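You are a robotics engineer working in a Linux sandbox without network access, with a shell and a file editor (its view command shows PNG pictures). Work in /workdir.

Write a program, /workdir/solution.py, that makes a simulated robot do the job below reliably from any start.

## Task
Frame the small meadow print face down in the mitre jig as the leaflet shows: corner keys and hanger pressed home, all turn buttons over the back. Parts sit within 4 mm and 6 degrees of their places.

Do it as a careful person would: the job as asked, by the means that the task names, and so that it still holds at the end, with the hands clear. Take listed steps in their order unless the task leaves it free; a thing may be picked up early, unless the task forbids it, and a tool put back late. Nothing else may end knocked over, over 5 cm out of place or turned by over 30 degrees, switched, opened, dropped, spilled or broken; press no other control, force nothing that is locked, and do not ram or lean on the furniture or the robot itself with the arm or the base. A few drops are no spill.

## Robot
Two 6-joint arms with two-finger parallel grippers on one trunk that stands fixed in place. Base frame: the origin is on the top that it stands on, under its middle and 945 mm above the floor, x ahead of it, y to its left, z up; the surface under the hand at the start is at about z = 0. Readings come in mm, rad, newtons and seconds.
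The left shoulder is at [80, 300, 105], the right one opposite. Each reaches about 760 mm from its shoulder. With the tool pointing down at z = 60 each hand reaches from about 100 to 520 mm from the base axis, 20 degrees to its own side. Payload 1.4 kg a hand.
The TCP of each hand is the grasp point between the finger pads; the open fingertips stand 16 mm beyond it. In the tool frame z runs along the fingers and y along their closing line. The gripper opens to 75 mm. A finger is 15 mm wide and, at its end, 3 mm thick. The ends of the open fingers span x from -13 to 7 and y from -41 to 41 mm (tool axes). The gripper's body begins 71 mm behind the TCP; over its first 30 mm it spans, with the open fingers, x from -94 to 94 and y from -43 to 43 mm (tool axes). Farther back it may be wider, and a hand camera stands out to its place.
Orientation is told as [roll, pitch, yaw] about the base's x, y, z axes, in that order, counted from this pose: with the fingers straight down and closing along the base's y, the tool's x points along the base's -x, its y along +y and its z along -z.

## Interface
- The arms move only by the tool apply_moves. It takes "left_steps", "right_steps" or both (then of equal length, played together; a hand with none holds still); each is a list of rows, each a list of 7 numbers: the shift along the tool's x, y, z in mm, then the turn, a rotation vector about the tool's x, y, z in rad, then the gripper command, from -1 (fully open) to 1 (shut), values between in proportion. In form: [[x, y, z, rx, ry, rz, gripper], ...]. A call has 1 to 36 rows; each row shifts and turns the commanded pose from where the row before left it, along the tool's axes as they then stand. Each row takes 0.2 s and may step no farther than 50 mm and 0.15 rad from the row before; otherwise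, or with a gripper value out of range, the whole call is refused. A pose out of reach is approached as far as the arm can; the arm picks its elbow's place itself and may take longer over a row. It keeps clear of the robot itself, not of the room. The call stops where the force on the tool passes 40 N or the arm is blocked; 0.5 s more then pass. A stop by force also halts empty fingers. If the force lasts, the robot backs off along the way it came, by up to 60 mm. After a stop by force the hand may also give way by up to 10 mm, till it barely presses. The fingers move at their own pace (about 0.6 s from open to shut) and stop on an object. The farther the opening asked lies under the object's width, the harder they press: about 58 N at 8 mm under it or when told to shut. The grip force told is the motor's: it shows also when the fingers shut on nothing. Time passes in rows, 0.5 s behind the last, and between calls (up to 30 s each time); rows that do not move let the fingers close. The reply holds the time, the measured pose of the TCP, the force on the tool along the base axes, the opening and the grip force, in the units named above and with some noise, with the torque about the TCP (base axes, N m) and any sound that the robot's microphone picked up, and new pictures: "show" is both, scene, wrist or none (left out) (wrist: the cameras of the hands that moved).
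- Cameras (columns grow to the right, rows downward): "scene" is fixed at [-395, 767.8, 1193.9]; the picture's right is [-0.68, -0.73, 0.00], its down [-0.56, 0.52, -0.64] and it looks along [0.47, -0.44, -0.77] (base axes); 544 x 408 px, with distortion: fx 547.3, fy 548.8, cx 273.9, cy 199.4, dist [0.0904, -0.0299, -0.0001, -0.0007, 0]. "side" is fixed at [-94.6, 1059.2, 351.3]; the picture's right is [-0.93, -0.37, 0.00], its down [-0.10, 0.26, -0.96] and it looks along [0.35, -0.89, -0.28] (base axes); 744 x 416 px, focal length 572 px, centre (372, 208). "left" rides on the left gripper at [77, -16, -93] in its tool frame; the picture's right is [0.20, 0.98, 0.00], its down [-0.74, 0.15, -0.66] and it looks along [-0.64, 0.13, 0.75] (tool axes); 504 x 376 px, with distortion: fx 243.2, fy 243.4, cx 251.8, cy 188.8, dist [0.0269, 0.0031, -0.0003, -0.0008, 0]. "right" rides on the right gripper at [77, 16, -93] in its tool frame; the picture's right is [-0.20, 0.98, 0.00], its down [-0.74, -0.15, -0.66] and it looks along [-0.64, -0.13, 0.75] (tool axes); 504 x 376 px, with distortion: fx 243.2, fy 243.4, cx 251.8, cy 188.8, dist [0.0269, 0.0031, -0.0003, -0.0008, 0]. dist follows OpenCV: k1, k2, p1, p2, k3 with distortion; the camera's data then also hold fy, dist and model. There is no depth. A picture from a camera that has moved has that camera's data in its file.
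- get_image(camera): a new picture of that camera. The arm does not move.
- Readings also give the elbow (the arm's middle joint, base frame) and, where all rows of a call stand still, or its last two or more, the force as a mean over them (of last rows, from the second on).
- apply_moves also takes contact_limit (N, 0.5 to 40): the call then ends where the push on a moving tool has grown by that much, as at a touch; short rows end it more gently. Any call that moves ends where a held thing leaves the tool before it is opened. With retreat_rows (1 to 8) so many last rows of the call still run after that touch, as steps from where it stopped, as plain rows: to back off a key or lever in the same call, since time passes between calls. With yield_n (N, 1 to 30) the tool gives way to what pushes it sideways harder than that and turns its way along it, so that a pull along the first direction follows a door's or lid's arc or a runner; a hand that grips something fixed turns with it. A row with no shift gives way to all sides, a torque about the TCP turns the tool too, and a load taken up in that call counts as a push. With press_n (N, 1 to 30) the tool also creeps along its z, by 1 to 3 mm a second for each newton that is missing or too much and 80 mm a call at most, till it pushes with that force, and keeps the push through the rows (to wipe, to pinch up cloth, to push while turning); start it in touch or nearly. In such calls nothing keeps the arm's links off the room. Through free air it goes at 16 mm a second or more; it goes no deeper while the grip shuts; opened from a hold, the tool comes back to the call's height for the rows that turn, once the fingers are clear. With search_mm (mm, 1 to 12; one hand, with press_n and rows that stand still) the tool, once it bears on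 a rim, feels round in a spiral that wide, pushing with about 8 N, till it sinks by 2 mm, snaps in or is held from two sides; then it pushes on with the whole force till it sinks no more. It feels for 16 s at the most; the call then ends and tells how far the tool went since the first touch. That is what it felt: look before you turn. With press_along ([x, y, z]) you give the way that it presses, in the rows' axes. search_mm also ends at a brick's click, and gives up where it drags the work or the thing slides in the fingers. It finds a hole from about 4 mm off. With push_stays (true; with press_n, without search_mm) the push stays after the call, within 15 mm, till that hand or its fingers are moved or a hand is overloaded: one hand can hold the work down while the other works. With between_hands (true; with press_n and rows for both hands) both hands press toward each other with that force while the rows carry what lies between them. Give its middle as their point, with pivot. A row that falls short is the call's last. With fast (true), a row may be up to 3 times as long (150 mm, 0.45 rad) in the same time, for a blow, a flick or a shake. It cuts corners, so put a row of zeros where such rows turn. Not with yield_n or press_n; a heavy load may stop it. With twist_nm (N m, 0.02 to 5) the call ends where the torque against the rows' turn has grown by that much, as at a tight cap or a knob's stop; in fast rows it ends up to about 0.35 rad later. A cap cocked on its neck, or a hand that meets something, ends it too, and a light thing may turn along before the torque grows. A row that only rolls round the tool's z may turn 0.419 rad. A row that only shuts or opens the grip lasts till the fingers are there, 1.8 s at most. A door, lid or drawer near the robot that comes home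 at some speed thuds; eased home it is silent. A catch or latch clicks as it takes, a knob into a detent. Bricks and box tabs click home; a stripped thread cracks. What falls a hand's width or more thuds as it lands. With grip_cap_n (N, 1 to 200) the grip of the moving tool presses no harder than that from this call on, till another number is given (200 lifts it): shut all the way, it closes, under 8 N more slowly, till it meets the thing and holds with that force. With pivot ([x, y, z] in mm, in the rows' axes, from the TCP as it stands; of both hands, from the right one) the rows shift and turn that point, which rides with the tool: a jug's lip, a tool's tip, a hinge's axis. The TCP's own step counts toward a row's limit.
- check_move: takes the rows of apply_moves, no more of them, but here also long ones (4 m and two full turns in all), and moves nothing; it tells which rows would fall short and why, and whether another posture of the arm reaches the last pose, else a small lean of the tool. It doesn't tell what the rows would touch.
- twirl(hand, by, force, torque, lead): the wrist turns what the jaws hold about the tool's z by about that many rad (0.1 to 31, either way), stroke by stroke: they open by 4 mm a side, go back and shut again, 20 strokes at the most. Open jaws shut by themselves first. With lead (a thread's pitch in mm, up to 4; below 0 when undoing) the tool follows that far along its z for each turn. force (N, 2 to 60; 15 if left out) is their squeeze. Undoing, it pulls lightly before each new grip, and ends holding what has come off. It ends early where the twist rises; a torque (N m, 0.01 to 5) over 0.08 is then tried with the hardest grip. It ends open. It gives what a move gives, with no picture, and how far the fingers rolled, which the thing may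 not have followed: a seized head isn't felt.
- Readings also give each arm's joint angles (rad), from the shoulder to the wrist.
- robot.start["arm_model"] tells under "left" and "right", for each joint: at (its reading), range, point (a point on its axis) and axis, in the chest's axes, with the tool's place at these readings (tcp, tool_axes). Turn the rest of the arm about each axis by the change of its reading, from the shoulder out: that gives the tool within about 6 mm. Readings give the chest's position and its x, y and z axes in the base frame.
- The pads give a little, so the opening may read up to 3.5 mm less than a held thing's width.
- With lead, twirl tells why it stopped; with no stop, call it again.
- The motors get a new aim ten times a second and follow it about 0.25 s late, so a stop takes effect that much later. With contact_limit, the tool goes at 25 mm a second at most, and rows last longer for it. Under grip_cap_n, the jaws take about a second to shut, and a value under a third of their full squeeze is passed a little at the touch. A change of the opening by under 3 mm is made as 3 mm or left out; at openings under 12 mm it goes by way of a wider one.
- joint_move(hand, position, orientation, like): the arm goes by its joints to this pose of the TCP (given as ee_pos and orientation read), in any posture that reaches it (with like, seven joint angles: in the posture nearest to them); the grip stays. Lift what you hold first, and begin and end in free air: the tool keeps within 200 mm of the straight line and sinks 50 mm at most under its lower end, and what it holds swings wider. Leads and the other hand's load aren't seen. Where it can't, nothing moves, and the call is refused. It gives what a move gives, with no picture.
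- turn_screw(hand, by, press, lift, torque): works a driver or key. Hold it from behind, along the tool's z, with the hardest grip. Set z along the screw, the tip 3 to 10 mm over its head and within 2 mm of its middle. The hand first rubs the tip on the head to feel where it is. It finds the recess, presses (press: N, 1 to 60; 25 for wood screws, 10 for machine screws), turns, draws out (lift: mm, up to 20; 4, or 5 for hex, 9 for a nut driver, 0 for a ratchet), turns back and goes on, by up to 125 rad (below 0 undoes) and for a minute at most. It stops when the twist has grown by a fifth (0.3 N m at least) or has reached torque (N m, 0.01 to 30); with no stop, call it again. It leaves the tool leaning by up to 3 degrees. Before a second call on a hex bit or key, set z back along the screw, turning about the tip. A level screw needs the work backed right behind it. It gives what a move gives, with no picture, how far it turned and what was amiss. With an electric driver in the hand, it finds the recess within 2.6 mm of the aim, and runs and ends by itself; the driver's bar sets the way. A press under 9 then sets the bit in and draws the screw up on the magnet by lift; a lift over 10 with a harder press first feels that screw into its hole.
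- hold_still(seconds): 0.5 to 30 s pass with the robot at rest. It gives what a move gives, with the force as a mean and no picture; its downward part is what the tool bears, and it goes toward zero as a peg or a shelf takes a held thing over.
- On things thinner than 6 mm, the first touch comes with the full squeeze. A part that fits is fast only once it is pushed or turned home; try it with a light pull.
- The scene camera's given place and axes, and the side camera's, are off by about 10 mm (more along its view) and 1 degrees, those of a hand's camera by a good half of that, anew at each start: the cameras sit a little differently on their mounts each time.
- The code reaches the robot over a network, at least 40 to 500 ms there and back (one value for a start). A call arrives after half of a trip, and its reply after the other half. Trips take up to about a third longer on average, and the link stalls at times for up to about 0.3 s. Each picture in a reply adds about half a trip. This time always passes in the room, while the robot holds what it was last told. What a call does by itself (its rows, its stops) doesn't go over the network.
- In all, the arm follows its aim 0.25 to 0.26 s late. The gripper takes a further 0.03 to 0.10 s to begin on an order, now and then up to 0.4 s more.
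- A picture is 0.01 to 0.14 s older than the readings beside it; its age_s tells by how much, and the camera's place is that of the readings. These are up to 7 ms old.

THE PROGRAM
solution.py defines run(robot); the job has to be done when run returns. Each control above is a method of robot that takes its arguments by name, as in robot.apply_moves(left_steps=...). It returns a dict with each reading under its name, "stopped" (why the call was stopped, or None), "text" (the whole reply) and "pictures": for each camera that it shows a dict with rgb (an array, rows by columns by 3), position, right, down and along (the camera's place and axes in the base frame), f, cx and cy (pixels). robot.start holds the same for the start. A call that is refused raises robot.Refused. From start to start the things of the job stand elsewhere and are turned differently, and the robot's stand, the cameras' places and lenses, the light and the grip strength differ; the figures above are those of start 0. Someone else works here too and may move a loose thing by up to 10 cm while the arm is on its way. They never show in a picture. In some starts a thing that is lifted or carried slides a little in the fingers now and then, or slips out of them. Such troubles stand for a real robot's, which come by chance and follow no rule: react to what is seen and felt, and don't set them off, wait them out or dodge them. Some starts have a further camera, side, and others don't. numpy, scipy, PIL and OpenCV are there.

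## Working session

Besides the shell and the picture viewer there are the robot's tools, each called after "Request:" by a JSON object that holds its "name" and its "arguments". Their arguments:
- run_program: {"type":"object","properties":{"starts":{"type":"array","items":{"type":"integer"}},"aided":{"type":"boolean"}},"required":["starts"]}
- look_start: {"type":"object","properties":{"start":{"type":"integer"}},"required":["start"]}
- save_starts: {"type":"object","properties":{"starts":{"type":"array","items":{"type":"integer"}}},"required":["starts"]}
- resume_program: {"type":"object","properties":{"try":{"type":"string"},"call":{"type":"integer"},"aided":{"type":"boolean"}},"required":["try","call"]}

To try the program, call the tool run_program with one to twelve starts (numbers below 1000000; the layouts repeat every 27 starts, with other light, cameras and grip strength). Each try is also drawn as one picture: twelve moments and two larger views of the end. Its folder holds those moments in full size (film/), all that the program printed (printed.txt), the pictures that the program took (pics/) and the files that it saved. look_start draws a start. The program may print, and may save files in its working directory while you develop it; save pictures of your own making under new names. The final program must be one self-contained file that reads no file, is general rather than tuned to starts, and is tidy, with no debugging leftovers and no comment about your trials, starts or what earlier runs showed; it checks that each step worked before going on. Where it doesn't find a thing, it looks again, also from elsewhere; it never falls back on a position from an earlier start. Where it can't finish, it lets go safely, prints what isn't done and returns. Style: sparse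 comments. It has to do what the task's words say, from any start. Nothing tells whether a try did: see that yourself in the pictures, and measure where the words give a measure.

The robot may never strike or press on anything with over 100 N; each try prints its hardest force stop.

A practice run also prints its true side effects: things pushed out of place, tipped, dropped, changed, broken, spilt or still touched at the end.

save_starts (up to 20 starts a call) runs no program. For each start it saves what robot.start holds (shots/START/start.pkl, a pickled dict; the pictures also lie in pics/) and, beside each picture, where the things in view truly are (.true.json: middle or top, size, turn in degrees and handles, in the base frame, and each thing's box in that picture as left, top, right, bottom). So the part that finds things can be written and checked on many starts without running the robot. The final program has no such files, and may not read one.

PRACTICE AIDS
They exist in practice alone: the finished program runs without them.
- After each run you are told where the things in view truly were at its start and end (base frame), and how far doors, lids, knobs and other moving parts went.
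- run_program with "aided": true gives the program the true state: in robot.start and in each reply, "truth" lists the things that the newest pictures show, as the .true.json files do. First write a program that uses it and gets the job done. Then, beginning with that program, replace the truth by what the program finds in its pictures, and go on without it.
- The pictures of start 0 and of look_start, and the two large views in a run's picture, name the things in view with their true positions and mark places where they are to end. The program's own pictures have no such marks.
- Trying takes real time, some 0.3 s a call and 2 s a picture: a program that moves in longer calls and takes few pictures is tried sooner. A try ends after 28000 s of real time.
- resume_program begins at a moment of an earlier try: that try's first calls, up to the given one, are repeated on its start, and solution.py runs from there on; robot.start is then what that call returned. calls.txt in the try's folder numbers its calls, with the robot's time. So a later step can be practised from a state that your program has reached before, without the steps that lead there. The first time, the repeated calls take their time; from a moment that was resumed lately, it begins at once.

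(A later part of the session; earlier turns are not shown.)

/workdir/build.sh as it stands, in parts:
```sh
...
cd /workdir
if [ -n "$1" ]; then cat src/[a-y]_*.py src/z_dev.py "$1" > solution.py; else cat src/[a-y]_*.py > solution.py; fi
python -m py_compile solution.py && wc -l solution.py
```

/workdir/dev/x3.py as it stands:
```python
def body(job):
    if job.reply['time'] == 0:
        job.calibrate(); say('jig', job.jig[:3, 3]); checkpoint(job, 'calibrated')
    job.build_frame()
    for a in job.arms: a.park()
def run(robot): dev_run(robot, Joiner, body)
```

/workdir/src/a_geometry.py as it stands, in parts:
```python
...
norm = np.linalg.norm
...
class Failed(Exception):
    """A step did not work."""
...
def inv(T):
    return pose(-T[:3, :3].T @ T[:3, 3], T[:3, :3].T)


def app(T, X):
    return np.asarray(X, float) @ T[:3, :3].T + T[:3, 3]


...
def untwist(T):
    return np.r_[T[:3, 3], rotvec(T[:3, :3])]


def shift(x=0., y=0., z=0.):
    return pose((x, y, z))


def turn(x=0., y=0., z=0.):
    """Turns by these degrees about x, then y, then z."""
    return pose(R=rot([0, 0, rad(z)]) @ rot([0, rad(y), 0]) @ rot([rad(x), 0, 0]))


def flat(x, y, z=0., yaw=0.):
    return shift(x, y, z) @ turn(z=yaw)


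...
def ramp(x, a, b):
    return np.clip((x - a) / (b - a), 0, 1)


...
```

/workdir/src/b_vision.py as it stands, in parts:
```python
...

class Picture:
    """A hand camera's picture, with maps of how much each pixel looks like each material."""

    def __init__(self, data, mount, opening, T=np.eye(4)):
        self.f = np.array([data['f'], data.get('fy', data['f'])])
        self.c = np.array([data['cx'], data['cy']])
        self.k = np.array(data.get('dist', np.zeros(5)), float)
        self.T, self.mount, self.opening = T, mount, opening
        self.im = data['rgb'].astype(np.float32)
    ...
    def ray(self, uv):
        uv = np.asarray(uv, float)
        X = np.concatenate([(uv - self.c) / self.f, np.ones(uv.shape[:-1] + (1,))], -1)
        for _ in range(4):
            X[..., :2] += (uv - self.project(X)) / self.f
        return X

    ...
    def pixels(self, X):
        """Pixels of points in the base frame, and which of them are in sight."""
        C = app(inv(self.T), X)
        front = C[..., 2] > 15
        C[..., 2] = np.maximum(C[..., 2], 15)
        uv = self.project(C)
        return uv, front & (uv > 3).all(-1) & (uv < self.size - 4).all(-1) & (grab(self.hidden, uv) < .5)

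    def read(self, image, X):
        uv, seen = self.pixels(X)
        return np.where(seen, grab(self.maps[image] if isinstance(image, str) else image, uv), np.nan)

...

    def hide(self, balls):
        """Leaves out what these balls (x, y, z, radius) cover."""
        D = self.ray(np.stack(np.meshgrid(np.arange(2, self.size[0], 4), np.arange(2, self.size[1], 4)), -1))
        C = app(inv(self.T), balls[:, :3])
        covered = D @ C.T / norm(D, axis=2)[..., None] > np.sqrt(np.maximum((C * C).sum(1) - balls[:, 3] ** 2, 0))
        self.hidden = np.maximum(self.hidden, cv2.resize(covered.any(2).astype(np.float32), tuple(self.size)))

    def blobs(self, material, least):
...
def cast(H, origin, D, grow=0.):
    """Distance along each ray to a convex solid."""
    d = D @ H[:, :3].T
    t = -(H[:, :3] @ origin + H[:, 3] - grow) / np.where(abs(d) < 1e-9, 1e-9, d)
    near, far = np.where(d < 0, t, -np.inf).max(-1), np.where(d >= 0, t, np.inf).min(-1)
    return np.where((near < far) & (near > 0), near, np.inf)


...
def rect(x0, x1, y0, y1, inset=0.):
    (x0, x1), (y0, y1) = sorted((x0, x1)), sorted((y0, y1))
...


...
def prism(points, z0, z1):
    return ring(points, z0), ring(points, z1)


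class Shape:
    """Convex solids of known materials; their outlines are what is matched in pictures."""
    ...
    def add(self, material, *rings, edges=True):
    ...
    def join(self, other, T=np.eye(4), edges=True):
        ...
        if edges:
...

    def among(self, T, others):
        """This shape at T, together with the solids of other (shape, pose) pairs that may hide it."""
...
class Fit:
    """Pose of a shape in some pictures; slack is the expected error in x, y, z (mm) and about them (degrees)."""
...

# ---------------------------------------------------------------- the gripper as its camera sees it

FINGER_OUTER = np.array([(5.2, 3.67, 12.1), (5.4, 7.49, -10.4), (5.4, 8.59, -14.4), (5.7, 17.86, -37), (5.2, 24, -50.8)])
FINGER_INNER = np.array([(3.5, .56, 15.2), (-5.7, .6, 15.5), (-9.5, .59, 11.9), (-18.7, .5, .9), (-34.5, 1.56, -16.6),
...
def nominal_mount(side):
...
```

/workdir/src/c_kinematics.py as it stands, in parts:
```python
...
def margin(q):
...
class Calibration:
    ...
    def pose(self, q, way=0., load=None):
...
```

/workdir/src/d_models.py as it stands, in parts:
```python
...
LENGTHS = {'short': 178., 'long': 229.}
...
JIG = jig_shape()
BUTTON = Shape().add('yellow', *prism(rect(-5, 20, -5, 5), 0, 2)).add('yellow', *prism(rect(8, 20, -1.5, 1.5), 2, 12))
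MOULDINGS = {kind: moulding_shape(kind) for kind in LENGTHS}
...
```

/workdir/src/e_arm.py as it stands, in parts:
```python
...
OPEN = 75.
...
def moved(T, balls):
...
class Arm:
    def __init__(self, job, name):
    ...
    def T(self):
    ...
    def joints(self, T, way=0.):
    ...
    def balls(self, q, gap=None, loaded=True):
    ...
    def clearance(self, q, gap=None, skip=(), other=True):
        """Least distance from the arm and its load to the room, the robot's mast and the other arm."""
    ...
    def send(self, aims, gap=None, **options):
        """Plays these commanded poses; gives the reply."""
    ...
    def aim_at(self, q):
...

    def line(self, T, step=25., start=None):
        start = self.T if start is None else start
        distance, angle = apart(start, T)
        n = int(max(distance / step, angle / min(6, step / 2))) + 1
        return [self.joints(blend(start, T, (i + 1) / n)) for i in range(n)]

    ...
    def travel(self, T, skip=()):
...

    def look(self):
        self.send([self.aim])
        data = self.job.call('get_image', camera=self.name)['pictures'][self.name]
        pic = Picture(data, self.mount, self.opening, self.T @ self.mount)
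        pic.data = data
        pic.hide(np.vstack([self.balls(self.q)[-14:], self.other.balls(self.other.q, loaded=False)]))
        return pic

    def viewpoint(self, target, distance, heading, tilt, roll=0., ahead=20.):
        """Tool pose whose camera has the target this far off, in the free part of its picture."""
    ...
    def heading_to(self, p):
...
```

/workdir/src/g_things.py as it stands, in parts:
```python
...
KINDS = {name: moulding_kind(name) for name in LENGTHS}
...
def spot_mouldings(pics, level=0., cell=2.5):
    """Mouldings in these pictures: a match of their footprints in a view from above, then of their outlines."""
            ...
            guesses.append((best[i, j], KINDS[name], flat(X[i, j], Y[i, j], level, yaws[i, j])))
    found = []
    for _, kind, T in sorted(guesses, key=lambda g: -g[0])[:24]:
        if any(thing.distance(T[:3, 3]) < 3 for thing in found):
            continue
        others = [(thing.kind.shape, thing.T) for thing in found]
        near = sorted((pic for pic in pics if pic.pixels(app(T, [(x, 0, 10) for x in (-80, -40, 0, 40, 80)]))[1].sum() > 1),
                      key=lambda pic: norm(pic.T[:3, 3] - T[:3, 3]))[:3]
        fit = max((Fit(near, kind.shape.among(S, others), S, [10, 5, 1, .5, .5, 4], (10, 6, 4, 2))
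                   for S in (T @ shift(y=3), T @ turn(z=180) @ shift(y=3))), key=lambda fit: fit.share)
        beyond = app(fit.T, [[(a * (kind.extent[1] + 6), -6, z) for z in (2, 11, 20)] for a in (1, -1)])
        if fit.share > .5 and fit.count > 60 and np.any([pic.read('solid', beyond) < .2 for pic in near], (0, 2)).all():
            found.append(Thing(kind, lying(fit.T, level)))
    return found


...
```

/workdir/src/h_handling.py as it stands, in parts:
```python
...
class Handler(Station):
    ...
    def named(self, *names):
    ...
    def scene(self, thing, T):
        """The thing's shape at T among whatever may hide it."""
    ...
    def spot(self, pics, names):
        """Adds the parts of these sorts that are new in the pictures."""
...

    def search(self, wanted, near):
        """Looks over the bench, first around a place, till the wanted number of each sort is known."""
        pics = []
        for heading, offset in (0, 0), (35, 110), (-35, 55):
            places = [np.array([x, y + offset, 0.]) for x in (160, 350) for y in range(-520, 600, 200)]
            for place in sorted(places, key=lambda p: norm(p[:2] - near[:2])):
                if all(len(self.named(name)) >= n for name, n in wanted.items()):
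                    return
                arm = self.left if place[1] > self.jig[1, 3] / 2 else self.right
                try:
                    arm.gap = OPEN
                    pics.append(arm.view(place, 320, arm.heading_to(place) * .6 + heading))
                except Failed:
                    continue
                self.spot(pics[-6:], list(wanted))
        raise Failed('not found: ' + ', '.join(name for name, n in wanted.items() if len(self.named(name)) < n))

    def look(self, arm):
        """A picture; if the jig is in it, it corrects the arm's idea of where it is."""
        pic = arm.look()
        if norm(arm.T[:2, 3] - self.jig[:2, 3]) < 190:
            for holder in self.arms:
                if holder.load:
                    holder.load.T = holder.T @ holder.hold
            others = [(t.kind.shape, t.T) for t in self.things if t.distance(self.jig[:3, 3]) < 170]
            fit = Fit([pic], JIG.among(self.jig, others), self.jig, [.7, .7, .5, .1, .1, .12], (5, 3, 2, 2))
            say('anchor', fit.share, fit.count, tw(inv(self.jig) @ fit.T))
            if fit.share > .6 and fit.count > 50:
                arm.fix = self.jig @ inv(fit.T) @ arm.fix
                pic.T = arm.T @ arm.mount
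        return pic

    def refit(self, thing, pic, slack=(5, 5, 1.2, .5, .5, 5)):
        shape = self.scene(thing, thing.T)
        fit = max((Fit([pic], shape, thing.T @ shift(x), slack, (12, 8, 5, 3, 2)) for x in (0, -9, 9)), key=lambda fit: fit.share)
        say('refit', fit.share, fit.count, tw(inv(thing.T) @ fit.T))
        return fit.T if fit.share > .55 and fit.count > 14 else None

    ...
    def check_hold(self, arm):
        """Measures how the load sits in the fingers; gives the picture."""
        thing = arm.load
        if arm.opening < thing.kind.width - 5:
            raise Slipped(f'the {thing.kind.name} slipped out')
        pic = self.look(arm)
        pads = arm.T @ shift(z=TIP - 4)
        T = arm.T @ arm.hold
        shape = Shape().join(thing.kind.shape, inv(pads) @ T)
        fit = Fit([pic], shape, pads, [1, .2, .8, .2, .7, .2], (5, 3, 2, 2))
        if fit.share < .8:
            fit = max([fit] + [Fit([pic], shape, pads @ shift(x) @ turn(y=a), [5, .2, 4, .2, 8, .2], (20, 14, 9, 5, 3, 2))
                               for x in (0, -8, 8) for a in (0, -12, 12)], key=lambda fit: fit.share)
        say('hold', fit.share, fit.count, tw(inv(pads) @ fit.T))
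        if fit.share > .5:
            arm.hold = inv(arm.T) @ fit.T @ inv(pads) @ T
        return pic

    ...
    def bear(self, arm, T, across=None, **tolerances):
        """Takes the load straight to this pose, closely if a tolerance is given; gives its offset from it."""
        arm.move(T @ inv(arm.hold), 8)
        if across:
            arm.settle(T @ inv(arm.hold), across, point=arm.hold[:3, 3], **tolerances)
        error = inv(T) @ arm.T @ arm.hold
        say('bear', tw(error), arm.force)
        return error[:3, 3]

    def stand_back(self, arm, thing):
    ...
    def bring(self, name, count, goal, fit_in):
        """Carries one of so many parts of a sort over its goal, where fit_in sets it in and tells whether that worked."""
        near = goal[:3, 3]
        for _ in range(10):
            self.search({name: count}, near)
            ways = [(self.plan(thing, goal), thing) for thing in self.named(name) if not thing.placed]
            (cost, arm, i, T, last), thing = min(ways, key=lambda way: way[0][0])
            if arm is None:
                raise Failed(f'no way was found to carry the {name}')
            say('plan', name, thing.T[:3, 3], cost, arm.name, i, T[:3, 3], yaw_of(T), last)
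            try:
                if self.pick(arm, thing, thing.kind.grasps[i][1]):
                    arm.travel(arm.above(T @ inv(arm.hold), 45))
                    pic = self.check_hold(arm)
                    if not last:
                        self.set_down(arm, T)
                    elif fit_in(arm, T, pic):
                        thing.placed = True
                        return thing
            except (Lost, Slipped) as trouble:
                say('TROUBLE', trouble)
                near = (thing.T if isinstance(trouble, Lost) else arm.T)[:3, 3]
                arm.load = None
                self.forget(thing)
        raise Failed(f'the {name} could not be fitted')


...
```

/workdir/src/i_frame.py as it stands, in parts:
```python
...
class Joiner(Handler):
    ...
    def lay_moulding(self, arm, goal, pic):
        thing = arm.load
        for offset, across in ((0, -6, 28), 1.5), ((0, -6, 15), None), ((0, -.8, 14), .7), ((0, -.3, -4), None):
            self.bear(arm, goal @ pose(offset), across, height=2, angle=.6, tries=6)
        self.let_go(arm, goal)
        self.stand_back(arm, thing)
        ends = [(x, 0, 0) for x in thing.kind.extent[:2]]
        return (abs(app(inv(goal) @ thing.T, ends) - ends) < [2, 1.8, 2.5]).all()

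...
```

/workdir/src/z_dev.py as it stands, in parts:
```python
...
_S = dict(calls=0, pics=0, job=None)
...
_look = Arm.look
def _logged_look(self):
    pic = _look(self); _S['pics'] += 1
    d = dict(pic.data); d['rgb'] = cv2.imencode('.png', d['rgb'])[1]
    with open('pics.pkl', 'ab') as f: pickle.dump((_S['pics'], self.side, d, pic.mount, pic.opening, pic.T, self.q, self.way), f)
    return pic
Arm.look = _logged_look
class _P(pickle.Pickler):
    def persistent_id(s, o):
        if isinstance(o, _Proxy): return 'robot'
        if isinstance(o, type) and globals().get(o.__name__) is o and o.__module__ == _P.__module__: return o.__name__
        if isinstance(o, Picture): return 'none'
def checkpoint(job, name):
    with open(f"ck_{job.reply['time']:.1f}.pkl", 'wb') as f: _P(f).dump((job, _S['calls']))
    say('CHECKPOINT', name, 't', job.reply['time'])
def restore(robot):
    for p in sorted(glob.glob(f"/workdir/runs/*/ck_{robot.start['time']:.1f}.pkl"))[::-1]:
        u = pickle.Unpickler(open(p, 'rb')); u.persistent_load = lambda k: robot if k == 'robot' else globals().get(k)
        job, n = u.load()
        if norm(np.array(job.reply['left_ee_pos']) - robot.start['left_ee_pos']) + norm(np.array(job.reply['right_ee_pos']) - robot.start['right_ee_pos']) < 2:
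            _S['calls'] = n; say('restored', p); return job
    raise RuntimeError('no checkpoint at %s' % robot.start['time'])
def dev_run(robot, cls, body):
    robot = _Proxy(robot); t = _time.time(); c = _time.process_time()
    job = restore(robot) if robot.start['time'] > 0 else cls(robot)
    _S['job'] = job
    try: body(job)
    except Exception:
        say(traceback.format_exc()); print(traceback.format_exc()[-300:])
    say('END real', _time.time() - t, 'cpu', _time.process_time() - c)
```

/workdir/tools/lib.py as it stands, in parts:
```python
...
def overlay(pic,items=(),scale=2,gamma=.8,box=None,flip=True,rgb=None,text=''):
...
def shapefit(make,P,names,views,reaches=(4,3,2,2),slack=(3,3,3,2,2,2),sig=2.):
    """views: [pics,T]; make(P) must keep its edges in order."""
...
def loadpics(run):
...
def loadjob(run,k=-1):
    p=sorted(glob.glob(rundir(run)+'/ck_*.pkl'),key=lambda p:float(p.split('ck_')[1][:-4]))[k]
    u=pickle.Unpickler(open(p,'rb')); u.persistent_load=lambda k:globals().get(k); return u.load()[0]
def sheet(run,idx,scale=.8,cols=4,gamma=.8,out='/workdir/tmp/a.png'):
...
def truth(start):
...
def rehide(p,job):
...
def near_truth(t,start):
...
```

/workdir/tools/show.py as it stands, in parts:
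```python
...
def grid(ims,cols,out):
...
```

```bash
cd /workdir; cut -c1-200 runs/011_start1/log.txt | head -120; for d in runs/011_start1?; do echo == $d; grep -E "TROUBLE|ODD|Fail|Error|CHECK|key |press" $d/log.txt | cut -c1-200; done
```

```text
[69 p20] jig [300.53 -84.9   12.  ]
[69 p20] CHECKPOINT calibrated t 118.6
[78 p23] plan short [319.67 228.55   0.  ] 12.17 left 0 [300.57 -46.9   17.1 ] 44.93 False
[81 p24] refit 0.95 189 [ 1.19  1.85 -2.16  0.32 -0.15  0.22]
[84 p24] grip 23.1 [-0.05 -0.99  0.86 -0.03  0.09  0.21]
[88 p25] anchor 0.94 429 [-0.42 -0.28  0.04  0.03  0.   -0.09]
[88 p25] hold 0.59 89 [-0.45  0.41 -0.48 -0.03 -0.44  0.07]
[90 p25] bear [-0.56 -0.15  0.44  0.25  0.18  0.11] [0.5 1.  0.9]
[91 p25] bear [ 0.39 -1.24  1.75 -0.15 -0.09 -0.01] [ 0.3 -0.4  0.3]
[93 p25] plan short [301.73 -47.5   17.1 ] 2.6 right 0 [ 300.41 -184.4    12.  ] -0.07 True
[97 p26] anchor 0.98 612 [-0.67 -0.45  0.21  0.07 -0.01  0.11]
[97 p26] refit 0.94 239 [-1.78  0.23 -0.19 -0.1   0.45 -0.47]
[104 p26] grip 23.1 [-0.35  0.36  0.5  -0.08 -0.15 -0.28]
[108 p27] anchor 0.98 429 [ 1.25  0.95  0.29  0.08 -0.05 -0.  ]
[108 p27] hold 0.79 124 [-3.29  0.08  0.58  0.04 -0.47  0.12]
[109 p27] bear [ 0.07  0.26  0.57 -0.44 -0.28  0.13] [4.1 1.9 0.5]
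[110 p27] bear [-0.13 -0.44 -0.57 -0.46  0.22 -0.11] [0.6 1.  2.2]
[114 p27] bear [-0.05  0.52 -1.86 -0.01  0.07  0.14] [-1.5  0.2  1.1]
[115 p27] bear [ 2.14  0.07  3.17  0.08 -0.47  0.01] [0.7 0.5 5.2]
[120 p28] anchor 0.98 527 [-1.14 -0.6  -0.5   0.    0.02  0.04]
[120 p28] refit 0.93 238 [-0.83  0.54  0.59  0.27  0.68 -0.03]
[120 p28] CHECKPOINT right t 200.2
[120 p28] plan long [264.09  86.09   0.  ] 3.29 right 0 [374.53 -84.99  12.  ] 89.93 True
[123 p29] anchor 0.94 417 [-0.36 -0.43  0.15  0.02 -0.05 -0.05]
[123 p29] refit 0.96 255 [ 1.42 -0.05 -0.27  0.18  0.16  0.31]
[131 p29] grip 23.1 [ 0.53  0.74  0.03 -0.4   0.5  -0.22]
[135 p30] anchor 0.97 449 [ 0.29  0.52 -0.4   0.06 -0.   -0.07]
[135 p30] hold 0.91 161 [-0.56  0.2   0.44 -0.13  0.23  0.17]
[137 p30] bear [-0.04 -0.37  0.07  0.02  0.08  0.11] [0.2 0.6 0.7]
[138 p30] bear [-0.56  0.25  0.84  0.24  0.07 -0.08] [-1.9 -2.2 -0.3]
[140 p30] bear [ 0.27 -0.45 -1.81  0.    0.06 -0.19] [ 4.   3.  -0.8]
[141 p30] bear [-0.32 -0.89  7.17 -0.27  0.1  -0.03] [4.  4.6 7.2]
[146 p31] anchor 0.96 496 [-0.35 -1.08  0.79 -0.06  0.04 -0.06]
[146 p31] refit 0.92 313 [-0.1   0.2   2.43 -1.15  2.16  0.17]
[146 p31] plan long [374.33 -85.08  14.43] 2.86 right 0 [374.53 -84.99  12.  ] 89.93 True
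[149 p32] anchor 0.97 494 [-0.26 -0.28 -0.32 -0.07 -0.07  0.17]
[149 p32] refit 0.92 295 [-0.38  0.08 -0.02 -0.03  0.09  0.04]
[153 p32] grip 23.4 [-0.97 -0.97  2.65  0.04 -0.04 -0.17]
[157 p33] anchor 0.95 436 [ 0.5   1.25  0.34  0.01 -0.05  0.13]
[157 p33] hold 0.88 152 [-3.57  0.04 -3.46 -0.02  1.06  0.3 ]
[159 p33] bear [-0.9  -0.41 -0.51  0.02  0.11  0.18] [-1.2 -0.5  0.4]
[160 p33] bear [-0.47 -1.33  1.42 -0.11  0.    0.09] [0.8 0.5 0.3]
[162 p33] bear [ 0.53 -0.21  0.89 -0.06 -0.36 -0.22] [ 3.5  2.3 -1.1]
[163 p33] bear [-0.45 -1.08  7.32 -0.76  0.37  0.09] [1.5 3.3 6.7]
[168 p34] anchor 0.97 556 [-0.3  -0.97  0.24 -0.09  0.02 -0.2 ]
[168 p34] refit 0.89 287 [ 0.43  0.25 -0.38  0.16  0.5  -0.29]
[168 p34] CHECKPOINT far t 259.4
[168 p34] plan long [310.74 455.94   0.  ] 3.02 left 0 [226.53 -84.81  12.  ] -90.07 True
[171 p35] refit 0.89 231 [-0.73  1.37 -1.23  0.03  0.05 -0.03]
[174 p35] grip 23.1 [-0.81  0.09 -0.86 -0.04  0.02  0.15]
[179 p36] anchor 0.98 326 [-0.4   0.91  0.23  0.03 -0.02 -0.05]
[179 p36] hold 0.87 174 [-2.09  0.37  0.48 -0.08 -0.3  -0.08]
[180 p36] bear [ 0.41  0.99 -1.93 -0.03  0.31 -0.04] [ 3.  -7.3 -0.2]
[181 p36] bear [ 0.38  0.42 -0.06 -0.06  0.1   0.31] [ 2.  -6.2 -0.2]
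[185 p36] bear [ 0.26 -0.07 -1.63  0.    0.   -0.02] [ 3.  -6.9 -0.4]
[186 p36] bear [ 1.29  0.66  6.09  0.33 -0.28 -0.  ] [ 3.5 -9.7  7.1]
[191 p37] anchor 0.99 491 [-0.78 -0.55 -0.1   0.   -0.02  0.01]
[191 p37] refit 0.65 145 [ 2.34  1.96 -4.83 -0.65  0.5   0.  ]
[191 p37] plan long [228.48 -87.15   7.17] 2.5 right 5 [226.53 -84.81  12.  ] -90.07 True
[195 p38] anchor 0.97 359 [ 0.18 -0.34  0.07  0.01 -0.04 -0.03]
[195 p38] refit 0.66 140 [-6.77 -0.08 -0.83  0.54  0.16  0.06]
[203 p38] grip 29.0 [-0.52 -1.24 -0.66  0.15 -0.49  0.07]
[205 p38] TROUBLE the long was missed
[208 p39] Traceback (most recent call last):
  File "solution.py", line 1487, in dev_run
    try: body(job)
         ~~~~^^^^^
  File "solution.py", line 1494, in body
    job.build_frame()
    ~~~~~~~~~~~~~~~^^
  File "solution.py", line 1431, in build_frame
    self.bring(name, 2, self.jig @ slot, self.lay_moulding)
    ~~~~~~~~~~^^^^^^^^^^^^^^^^^^^^^^^^^^^^^^^^^^^^^^^^^^^^^
  File "solution.py", line 1342, in bring
    raise Failed(f'no way was found to carry the {name}')
<run_path>.Failed: no way was found to carry the long

[208 p39] END real 329.91 cpu 44.21
== runs/011_start10
[67 p19] CHECKPOINT calibrated t 112.7
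[246 p48] CHECKPOINT right t 357.1
[281 p52] TROUBLE the long was missed
[311 p62] TROUBLE the long is gone
[362 p79] TROUBLE the long is gone
[392 p89] TROUBLE the long is gone
[422 p99] TROUBLE the long is gone
[452 p109] TROUBLE the long is gone
[464 p113] TROUBLE the long is gone
[476 p117] TROUBLE the long is gone
[506 p127] TROUBLE the long is gone
    raise Failed(f'the {name} could not be fitted')
<run_path>.Failed: the long could not be fitted
== runs/011_start19
[69 p20] CHECKPOINT calibrated t 123.6
    raise Failed('not found: ' + ', '.join(name for name, n in wanted.items() if len(self.named(name)) < n))
<run_path>.Failed: not found: long
```

```bash
cd /workdir; rm -f tmp/a.png; cat > tmp/t.py <<'E'
exec(open('tools/lib.py').read())
def maker(kind):
    def make(P):
        dl,y0,y1,y2,D,lip,pa,pb,py,b0,b1,bw,bt,t0,t1,th=P; half=LENGTHS[kind]/2+dl-15
        m=lambda a,b:[(a-half,a),(half-a,a),(half-b,b),(b-half,b)]
        S=Shape().add('wood',*prism(m(y0,y1),0,D)).add('wood',*prism(m(y1,y2),0,lip))
        B=Shape().add('yellow',*prism(rect(b0,b1,-bw,bw),0,bt)).add('yellow',*prism(rect(t0,t1,-1.5,1.5),bt,th))
        for x in ((pa,) if kind=='short' else (pa-pb,pa+pb)): S.join(B,shift(x,py,D))
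        return S
    return make
P0=[0,-15,9,15,22,8,0,40,2,-5,20,5,2,8,20,12]
V={'short':[],'long':[]}
for run,st,idx in (('010_start1',1,range(21,30)),('010_start19',19,range(21,30)),('011_start19',19,range(21,30)),('011_start1',1,(21,22,23,24,29,35)),('010_start7',7,(20,21,22,23,26,32,38)),('011_start10',10,range(20,30))):
    P=loadpics(run); ms=[x for x in truth(st) if 'mould' in x['name']]
    for i in idx:
        p=P[i]
        for x in ms:
            k=x['name'].split()[0]; T=flat(*x['centre'][:2],0,x['yaw'])
            if norm(T[:3,3]-p.T[:3,3])>380: continue
            f=Fit([p],MOULDINGS[k],T,(2,2,1,.3,.3,1),(6,4,3,2))
            if f.share>.75 and f.count>120: V[k].append([[p],f.T])
for k in V:
    print(k,len(V[k])); shapefit(maker(k),P0,'dl y0 y1 y2 D lip pa pb py b0 b1 bw bt t0 t1 th',V[k],slack=(2,2,.7,.2,.2,1),reaches=(3,2,2),sig=np.r_[1,1,1,1,1,1,.01,1,1,1,1,1,1,1,1,1])
P=loadpics('011_start19'); job=loadjob('011_start19',0); pics=[rehide(P[i],job) for i in range(21,27)]
f=spot_mouldings(pics); print([(x.kind.name,*near_truth(x,19)[:2]) for x in f])
grid([overlay(p,[(x.kind.shape,x.T) for x in f],scale=.9) for p in pics],3,'tmp/a.png')
E
python tmp/t.py
```

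```text
short 8
1693 med 0.176 {'dl': 0.02, 'y0': -14.88, 'y1': 9.09, 'y2': 14.89, 'D': 22.57, 'lip': 7.92, 'pa': 0.0, 'pb': 40.0, 'py': 1.98, 'b0': -4.23, 'b1': 20.08, 'bw': 4.88, 'bt': 1.78, 't0': 8.0, 't1': 20.27, 'th': 11.55} sd [0.42 0.39 0.4  0.38 0.34 0.52 0.01 1.   0.38 0.21 0.3  0.07 0.41 1.   0.4  0.44]
long 20
4574 med 0.144 {'dl': 0.07, 'y0': -14.98, 'y1': 9.05, 'y2': 14.96, 'D': 22.08, 'lip': 8.25, 'pa': 0.0, 'pb': 39.87, 'py': 1.92, 'b0': -4.48, 'b1': 19.9, 'bw': 4.85, 'bt': 2.11, 't0': 8.35, 't1': 19.74, 'th': 12.17} sd [0.35 0.32 0.33 0.32 0.16 0.31 0.01 0.1  0.32 0.17 0.21 0.04 0.21 0.3  0.2  0.19]
[('short', 'short walnut moulding', array([-0.5, -1.3])), ('long', 'long walnut moulding', array([-1. ,  0.3]))]
```

View /workdir/tmp/a.png

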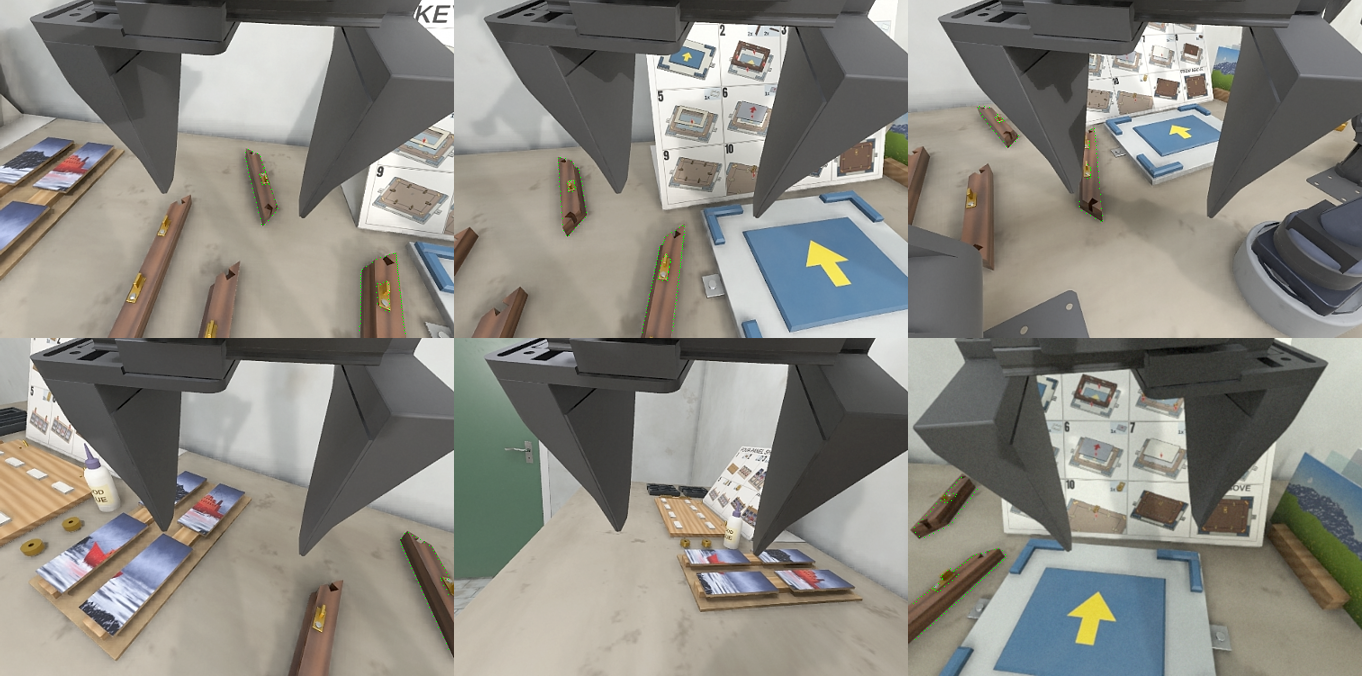

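```bash
cd /workdir; sed -i 's/prism(rect(-5, 20, -5, 5), 0, 2)/prism(rect(-4.5, 20, -4.9, 4.9), 0, 2)/' src/d_models.py; rm -f tmp/a.png; cat > tmp/t.py <<'E'
exec(open('tools/lib.py').read())
tw=lambda T: (untwist(T)*[1,1,1,57.3,57.3,57.3]).round(2)
P=loadpics('011_start1'); ims=[]
for i,k in ((25,'short'),(27,'short'),(30,'long'),(36,'long')):
    p=P[i]; tool=p.T@inv(p.mount); pads=tool@shift(z=12); T=tool@inv(KINDS[k].grasps[0][1]); S=Shape().join(MOULDINGS[k],inv(pads)@T)
    f=Fit([p],S,pads,[3,.5,2,.3,2,.3],(9,5,3,2)); print(i,tw(inv(pads)@f.T),f.share,f.count,np.sqrt(np.diag(np.linalg.inv(f.information)))*[1,1,1,57,57,57],tw(inv(nominal_mount(p.side))@p.mount))
    ims.append(overlay(p,[(S,f.T)],scale=3.2,box=[170,0,330,300]))
grid(ims,4,'tmp/a.png')
E
python tmp/t.py
```

```text
25 [-0.59  0.83  3.71  0.06 -3.61  0.04] 0.5405405405405406 80 [0.46 0.14 0.49 0.78 0.48 0.21] [ 1.06 -8.86  0.02 -0.18  0.19 -0.05]
27 [-2.93 -0.04  0.5  -0.1  -0.16  0.17] 0.7948717948717948 124 [0.27 0.14 0.5  0.48 0.8  0.25] [ 4.81 -1.94 -3.62  0.18  0.24  0.39]
30 [-0.7   0.13 -0.42 -0.19 -0.11  0.26] 0.9595375722543352 166 [0.25 0.11 0.4  0.32 0.46 0.15] [ 4.81 -1.94 -3.62  0.18  0.24  0.39]
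36 [-1.08  0.55  1.96  0.01 -0.61 -0.02] 0.8512820512820513 166 [0.26 0.09 0.31 0.32 0.21 0.09] [ 1.06 -8.86  0.02 -0.18  0.19 -0.05]
```

View /workdir/tmp/a.png

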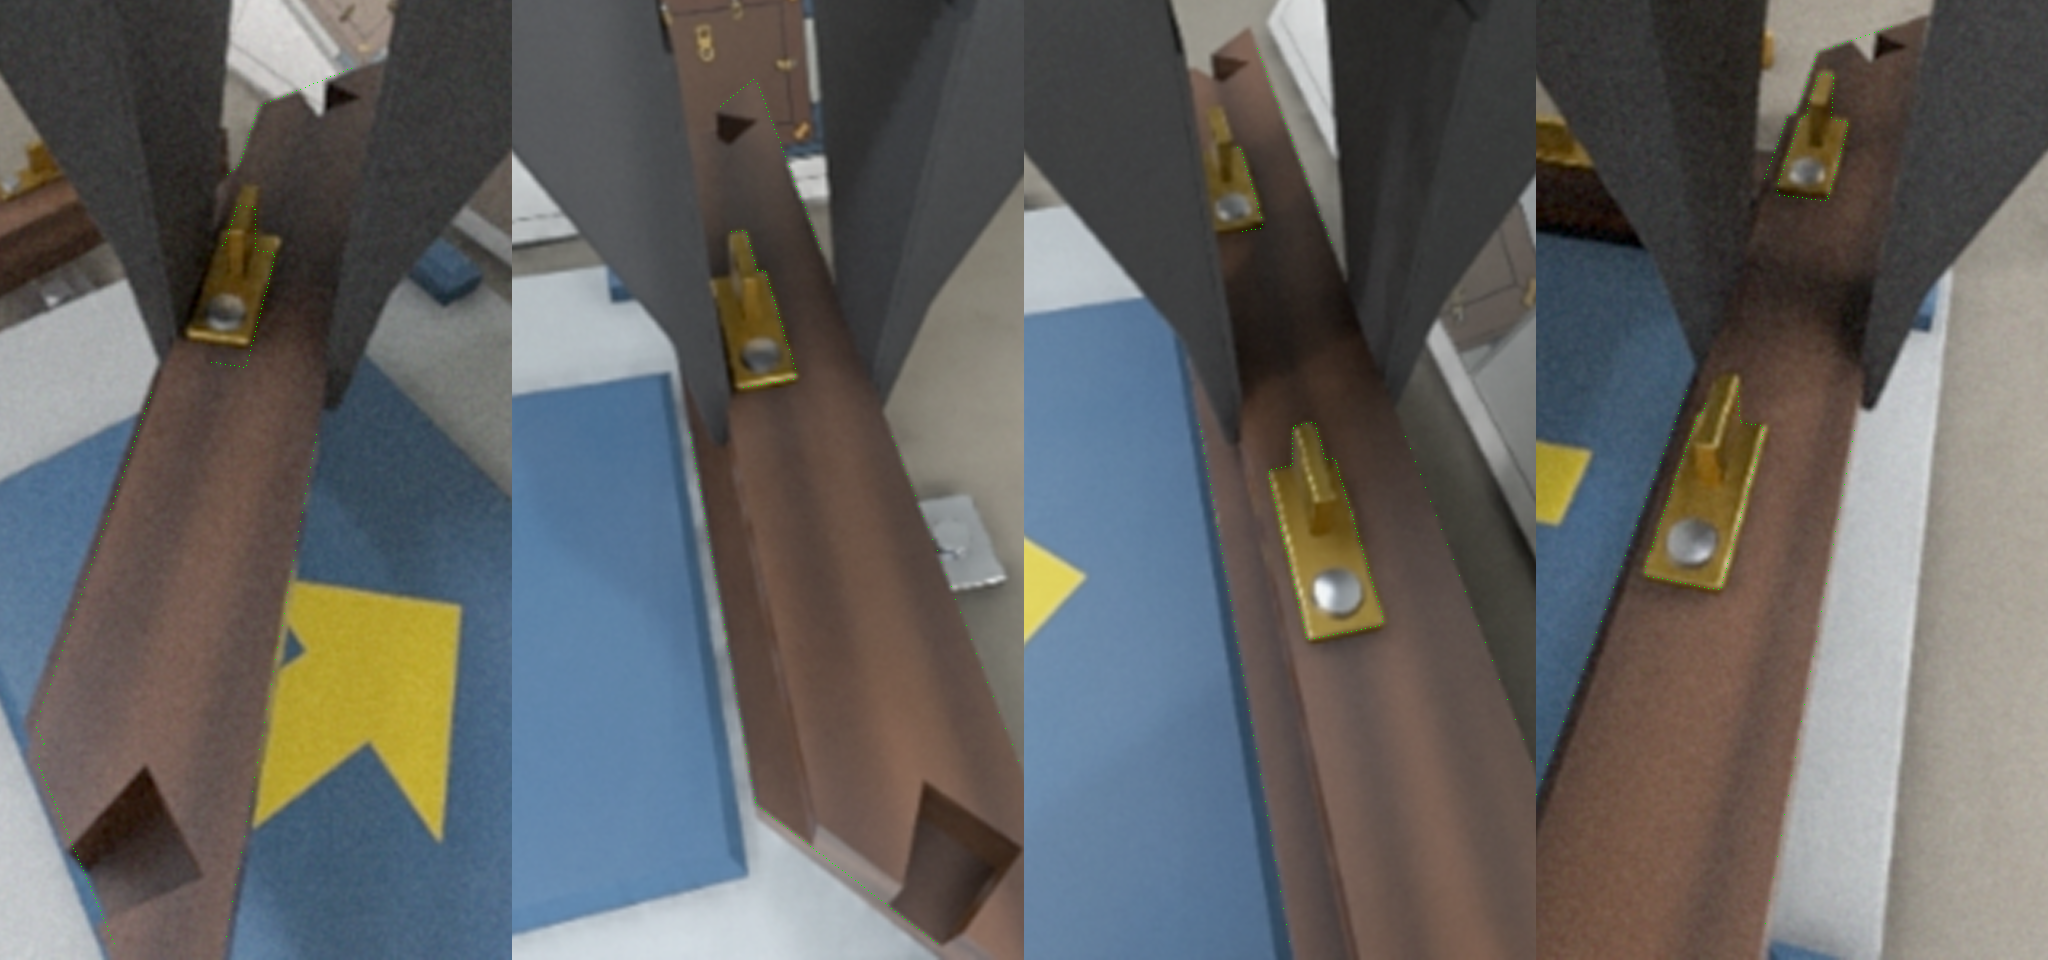

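```bash
cd /workdir; python - <<'E'
s=open('src/b_vision.py').read()
s=s.replace('''

# ---------------------------------------------------------------- the gripper as''','''

def best_fit(pics, shape, starts, slack, reaches=(6, 4, 3, 2), good=.85):
    """The first good fit from these starting poses, or else the best."""
    best = None
    for T in starts:
        fit = Fit(pics, shape, T, slack, reaches)
        best = fit if best is None or fit.share > best.share + .02 else best
        if best.share > good:
            break
    return best


# ---------------------------------------------------------------- the gripper as''')
s=s.replace('''    def hide(self, balls):
        """Leaves out what these balls (x, y, z, radius) cover."""
        D = self.ray(np.stack(np.meshgrid(np.arange(2, self.size[0], 4), np.arange(2, self.size[1], 4)), -1))
        C = app(inv(self.T), balls[:, :3])
        covered = D @ C.T / norm(D, axis=2)[..., None] > np.sqrt(np.maximum((C * C).sum(1) - balls[:, 3] ** 2, 0))
        self.hidden = np.maximum(self.hidden, cv2.resize(covered.any(2).astype(np.float32), tuple(self.size)))
''','''    def hide(self, balls):
        D = self.ray(np.stack(np.meshgrid(np.arange(2, self.size[0], 4), np.arange(2, self.size[1], 4)), -1))
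        mask = covered(D, moved(inv(self.T), balls)).astype(np.float32)
        self.hidden = np.maximum(self.hidden, cv2.resize(mask, tuple(self.size)))
''')
s=s.replace('''class Picture:''','''def covered(D, balls):
    """Which rays from the origin meet one of these balls (x, y, z, radius)."""
    C = balls[:, :3]
    return (D @ C.T / norm(D, axis=-1)[..., None] > np.sqrt(np.maximum((C * C).sum(1) - balls[:, 3] ** 2, 0))).any(-1)


class Picture:''')
open('src/b_vision.py','w').write(s)

s=open('src/g_things.py').read()
s=s.replace('''        fit = max((Fit(near, kind.shape.among(S, others), S, [10, 5, 1, .5, .5, 4], (10, 6, 4, 2))
                   for S in (T @ shift(y=3), T @ turn(z=180) @ shift(y=3))), key=lambda fit: fit.share)
''','''        fit = max((Fit(near, kind.shape.among(S, others), S, [10, 5, 1, .5, .5, 4], (10, 6, 4, 2))
                   for S in (T @ shift(y=3), T @ turn(z=180) @ shift(y=3))), key=lambda fit: fit.share)
        fit = best_fit(near, kind.shape.among(fit.T, others), [fit.T @ shift(x) for x in (0, 6, -6)], [5, 2, 1, .5, .5, 1], good=.7)
''').replace("beyond) < .2 for pic in near]","beyond) < .2 for pic in pics]")
open('src/g_things.py','w').write(s)

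s=open('src/e_arm.py').read()
s=s.replace('''    def line(self, T,''','''    def wiggle(self, T, radius, turns=2):
        """Circles around a pose, so that friction holds neither the joints nor a part that is being set in."""
        angles = np.arange(8 * turns + 3) * np.pi / 4
        radii = radius * np.minimum(1, np.minimum(angles + .8, angles[-1] - angles) / 2.3)
        qs = [self.joints(shift(r * np.cos(a), r * np.sin(a)) @ T) for r, a in zip(radii, angles)]
        if min(map(margin, qs)) > -.03:
            self.send([self.aim_at(q + self.droop) for q in qs])

    def line(self, T,''')
s=s.replace("        pic.data = data\n","        pic.data, self.picture = data, pic\n")
open('src/e_arm.py','w').write(s)

s=open('src/h_handling.py').read()
a=s.index("    def search(self"); b=s.index("    def look(self")
s=s[:a]+'''    def vantages(self, arm, cells):
        """Poses from which this arm's camera looks at the bench, each with how well it shows each cell."""
        pic, found = copy.copy(Picture(arm.picture.data, arm.mount, OPEN)), []
        for _ in range(700):
            x, y, heading, tilt, roll, distance = self.random.uniform((80, -150, -115, -15, -35, 270), (480, 680, 115, 40, 35, 370))
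            target = np.array([x, y * arm.side, 0])
            T = arm.viewpoint(target, distance, arm.heading_to(target) + heading, tilt, roll)
            q = arm.joints(T)
            if margin(q) > .05 and T[2, 3] > 150 and arm.clearance(q, OPEN, other=False) > 25:
                pic.T = T @ arm.mount
                rays = cells - pic.T[:3, 3]
                seen = pic.pixels(cells)[1] & ~covered(rays, moved(pose(-pic.T[:3, 3]), arm.balls(q)[-14:]))
                if 'sheets' in self.obstacles:
                    M, half = self.obstacles['sheets']
                    seen &= cast(np.c_[np.vstack([np.eye(3), -np.eye(3)]), -np.tile(half, 2)] @ M, pic.T[:3, 3], rays) > 1
                found.append((arm, T, seen * ramp(norm(rays, axis=1), 470, 380) * ramp(-rays[:, 2] / norm(rays, axis=1), .55, .75)))
        return found

    def search(self, wanted, near, spread=230.):
        """Looks over the bench, first around a place, till the wanted number of each sort is known."""
        cells = np.array([(x, y, 10.) for x in range(20, 620, 25) for y in range(-640, 760, 25)])
        weight = np.exp(-.5 * (norm((cells - near)[:, :2], axis=1) / spread) ** 2) + .01
        pics, vantages = [], []
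        while any(len(self.named(name)) < n for name, n in wanted.items()):
            if len(pics) == 20:
                raise Failed('not found: ' + ', '.join(name for name, n in wanted.items() if len(self.named(name)) < n))
            vantages = vantages or [v for arm in self.arms for v in self.vantages(arm, cells)]
            arm, T, seen = vantages.pop(int(np.argmax([v[2] @ weight for v in vantages])))
            arm.gap = OPEN
            arm.travel(T)
            pics.append(self.look(arm))
            weight *= 1 - .85 * seen
            self.spot(pics[-6:], list(wanted))

'''+s[b:]
s=s.replace("copy.copy(Picture(arm.picture.data, arm.mount, OPEN))","Picture(arm.picture.data, arm.mount, OPEN)")
s=s.replace("if norm(arm.T[:2, 3] - self.jig[:2, 3]) < 190:","if norm(arm.T[:2, 3] - self.jig[:2, 3]) < 190 and arm.T[2, 3] < 200:")
s=s.replace('''        shape = self.scene(thing, thing.T)
        fit = max((Fit([pic], shape, thing.T @ shift(x), slack, (12, 8, 5, 3, 2)) for x in (0, -9, 9)), key=lambda fit: fit.share)
''','''        starts = [thing.T @ shift(x) for x in (0, -4, 4, -9, 9)]
        fit = best_fit([pic], self.scene(thing, thing.T), starts, slack, (10, 7, 5, 3, 2))
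''')
s=s.replace('''        fit = Fit([pic], shape, pads, [1, .2, .8, .2, .7, .2], (5, 3, 2, 2))
        if fit.share < .8:
            fit = max([fit] + [Fit([pic], shape, pads @ shift(x) @ turn(y=a), [5, .2, 4, .2, 8, .2], (20, 14, 9, 5, 3, 2))
                               for x in (0, -8, 8) for a in (0, -12, 12)], key=lambda fit: fit.share)
''','''        fit = best_fit([pic], shape, [pads @ shift(x) for x in (0, -3, 3)], [2, .2, .8, .2, .6, .2])
        if fit.share < .75:
            starts = [pads @ shift(x) @ turn(y=a) for a in (0, -10, 10, -20, 20) for x in (0, -6, 6, -12, 12)]
            slid = best_fit([pic], shape, starts, [5, .2, 4, .2, 8, .2], (16, 11, 7, 5, 3, 2))
            fit = slid if slid.share > fit.share + .08 else fit
''')
s=s.replace("self.search({name: count}, near)","self.search({name: count}, near, 90)")
s=s.replace('''        error = inv(T) @ arm.T @ arm.hold
        say('bear', tw(error), arm.force)
        return error[:3, 3]
''','''        return self.offset(arm, T)

    def offset(self, arm, T):
        error = inv(T) @ arm.T @ arm.hold
        say('offset', tw(error), arm.force)
        return error[:3, 3]
''')
open('src/h_handling.py','w').write(s)

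s=open('src/i_frame.py').read()
s=s.replace('''        for offset, across in ((0, -6, 28), 1.5), ((0, -6, 15), None), ((0, -.8, 14), .7), ((0, -.3, -4), None):
            self.bear(arm, goal @ pose(offset), across, height=2, angle=.6, tries=6)
''','''        for offset, across in ((0, -6, 28), 1.5), ((0, -6, 15), None), ((0, -.6, 14), 1.), ((0, 0, 9), .6), ((0, 0, -2), None):
            self.bear(arm, goal @ pose(offset), across, height=2, angle=.6, tries=5)
        for radius in 3, 5, 7:
            if self.offset(arm, goal)[2] < 1:
                break
            arm.wiggle(shift(z=-8) @ goal @ inv(arm.hold), radius)
        self.offset(arm, goal)
''')
open('src/i_frame.py','w').write(s)
s=open('src/z_dev.py').read()
s=s.replace("    pic = _look(self); _S['pics'] += 1\n","    pic = _look(self); _S['pics'] += 1\n    if _S['pics'] > _S.get('most', 999): raise RuntimeError('too many pictures')\n")
s=s.replace("        if isinstance(o, Picture): return 'none'\n","        if isinstance(o, Kind): return ('kind', o.name)\n")
s=s.replace("lambda k: robot if k == 'robot' else globals().get(k)","lambda k: robot if k == 'robot' else KINDS[k[1]] if isinstance(k, tuple) else globals().get(k)")
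s=s.replace("def checkpoint(job, name):\n","def checkpoint(job, name):\n    for a in job.arms: a.picture = _Keep(a.picture.data)\n")
s=s.replace("class _P(pickle","class _Keep:\n    def __init__(s, data): s.data = data\nclass _P(pickle")
s=s.replace("print(traceback.format_exc()[-300:])","print(traceback.format_exc().strip().split(chr(10))[-1][-100:])")
open('src/z_dev.py','w').write(s)
s=open('tools/lib.py').read()
s=s.replace("u.persistent_load=lambda k:globals().get(k)","u.persistent_load=lambda k:KINDS[k[1]] if isinstance(k,tuple) else globals().get(k)")
s+='''class _Keep: pass
say=lambda *a:None
tw=lambda T: (untwist(T)*[1,1,1,57.3,57.3,57.3]).round(2)
checkpoint=say
'''
open('tools/lib.py','w').write(s)
E
sed -i "s/^    job.build_frame()/    _S['most'] = _S['pics'] + 65\n    job.build_frame()/" dev/x3.py; ./build.sh dev/x3.py
rm -f tmp/a.png; cat > tmp/t.py <<'E'
exec(open('tools/lib.py').read()); exec(open('tools/fake.py').read())
job=loadjob('011_start19',0); P=loadpics('011_start19')
job.left.picture=P[5]; job.right.picture=P[15]
cells = np.array([(x, y, 10.) for x in range(20, 620, 25) for y in range(-640, 760, 25)]); t=time.time()
V=[v for a in job.arms for v in job.vantages(a,cells)]; print(len(V),time.time()-t); ims=[]
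for near in ((300,245),(260,-385)):
    w=np.exp(-.5*(norm(cells[:,:2]-near,axis=1)/230)**2)+.01
    for k in range(6):
        a,T,seen=V.pop(int(np.argmax([v[2]@w for v in V]))); w*=1-.85*seen; print(a.name,T[:3,3],a.joints(T))
        ims.append(cv2.resize((np.dstack([seen,w,w]).reshape(24,56,3)[::-1,::-1]*255).astype(np.uint8),None,fx=5,fy=5,interpolation=0))
grid(ims,6,'tmp/a.png')
E
python tmp/t.py
```

```text
1551 solution.py
148 0.5213358402252197
left [343.1  292.57 203.88] [-0.17  0.03  1.46  1.45  0.09  0.6 ]
left [253.51  18.7  179.23] [-0.69 -0.04  1.77  1.01 -0.39 -1.31]
left [265.79 428.25 201.86] [ 0.83 -0.26  1.75  1.35 -0.11 -1.04]
left [210.08 201.54 215.18] [-0.89 -0.77  2.01  1.41  0.02  1.92]
left [363.02 359.26 186.4 ] [ 0.46 -0.34  2.    0.94 -0.2  -1.57]
left [108.42  77.06 193.71] [-0.97 -0.29  1.87  1.27 -0.45 -0.68]
right [ 288.25 -480.98  238.92] [-0.44 -0.21  1.65  1.38 -0.14 -1.89]
right [ 181.75 -146.    208.66] [ 0.47 -0.69  2.08  1.28  0.23  1.49]
right [ 213.77 -455.66  185.83] [-0.97 -0.33  1.86  1.44 -0.01  1.53]
right [ 451.65 -462.72  185.2 ] [-0.21  0.42  1.14  1.42 -0.2  -1.8 ]
right [ 343.33 -151.81  161.64] [ 0.7   0.18  1.53  1.36 -0.22 -0.99]
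right [204.12  43.48 210.02] [0.93 0.02 1.6  1.1  0.26 1.46]
```

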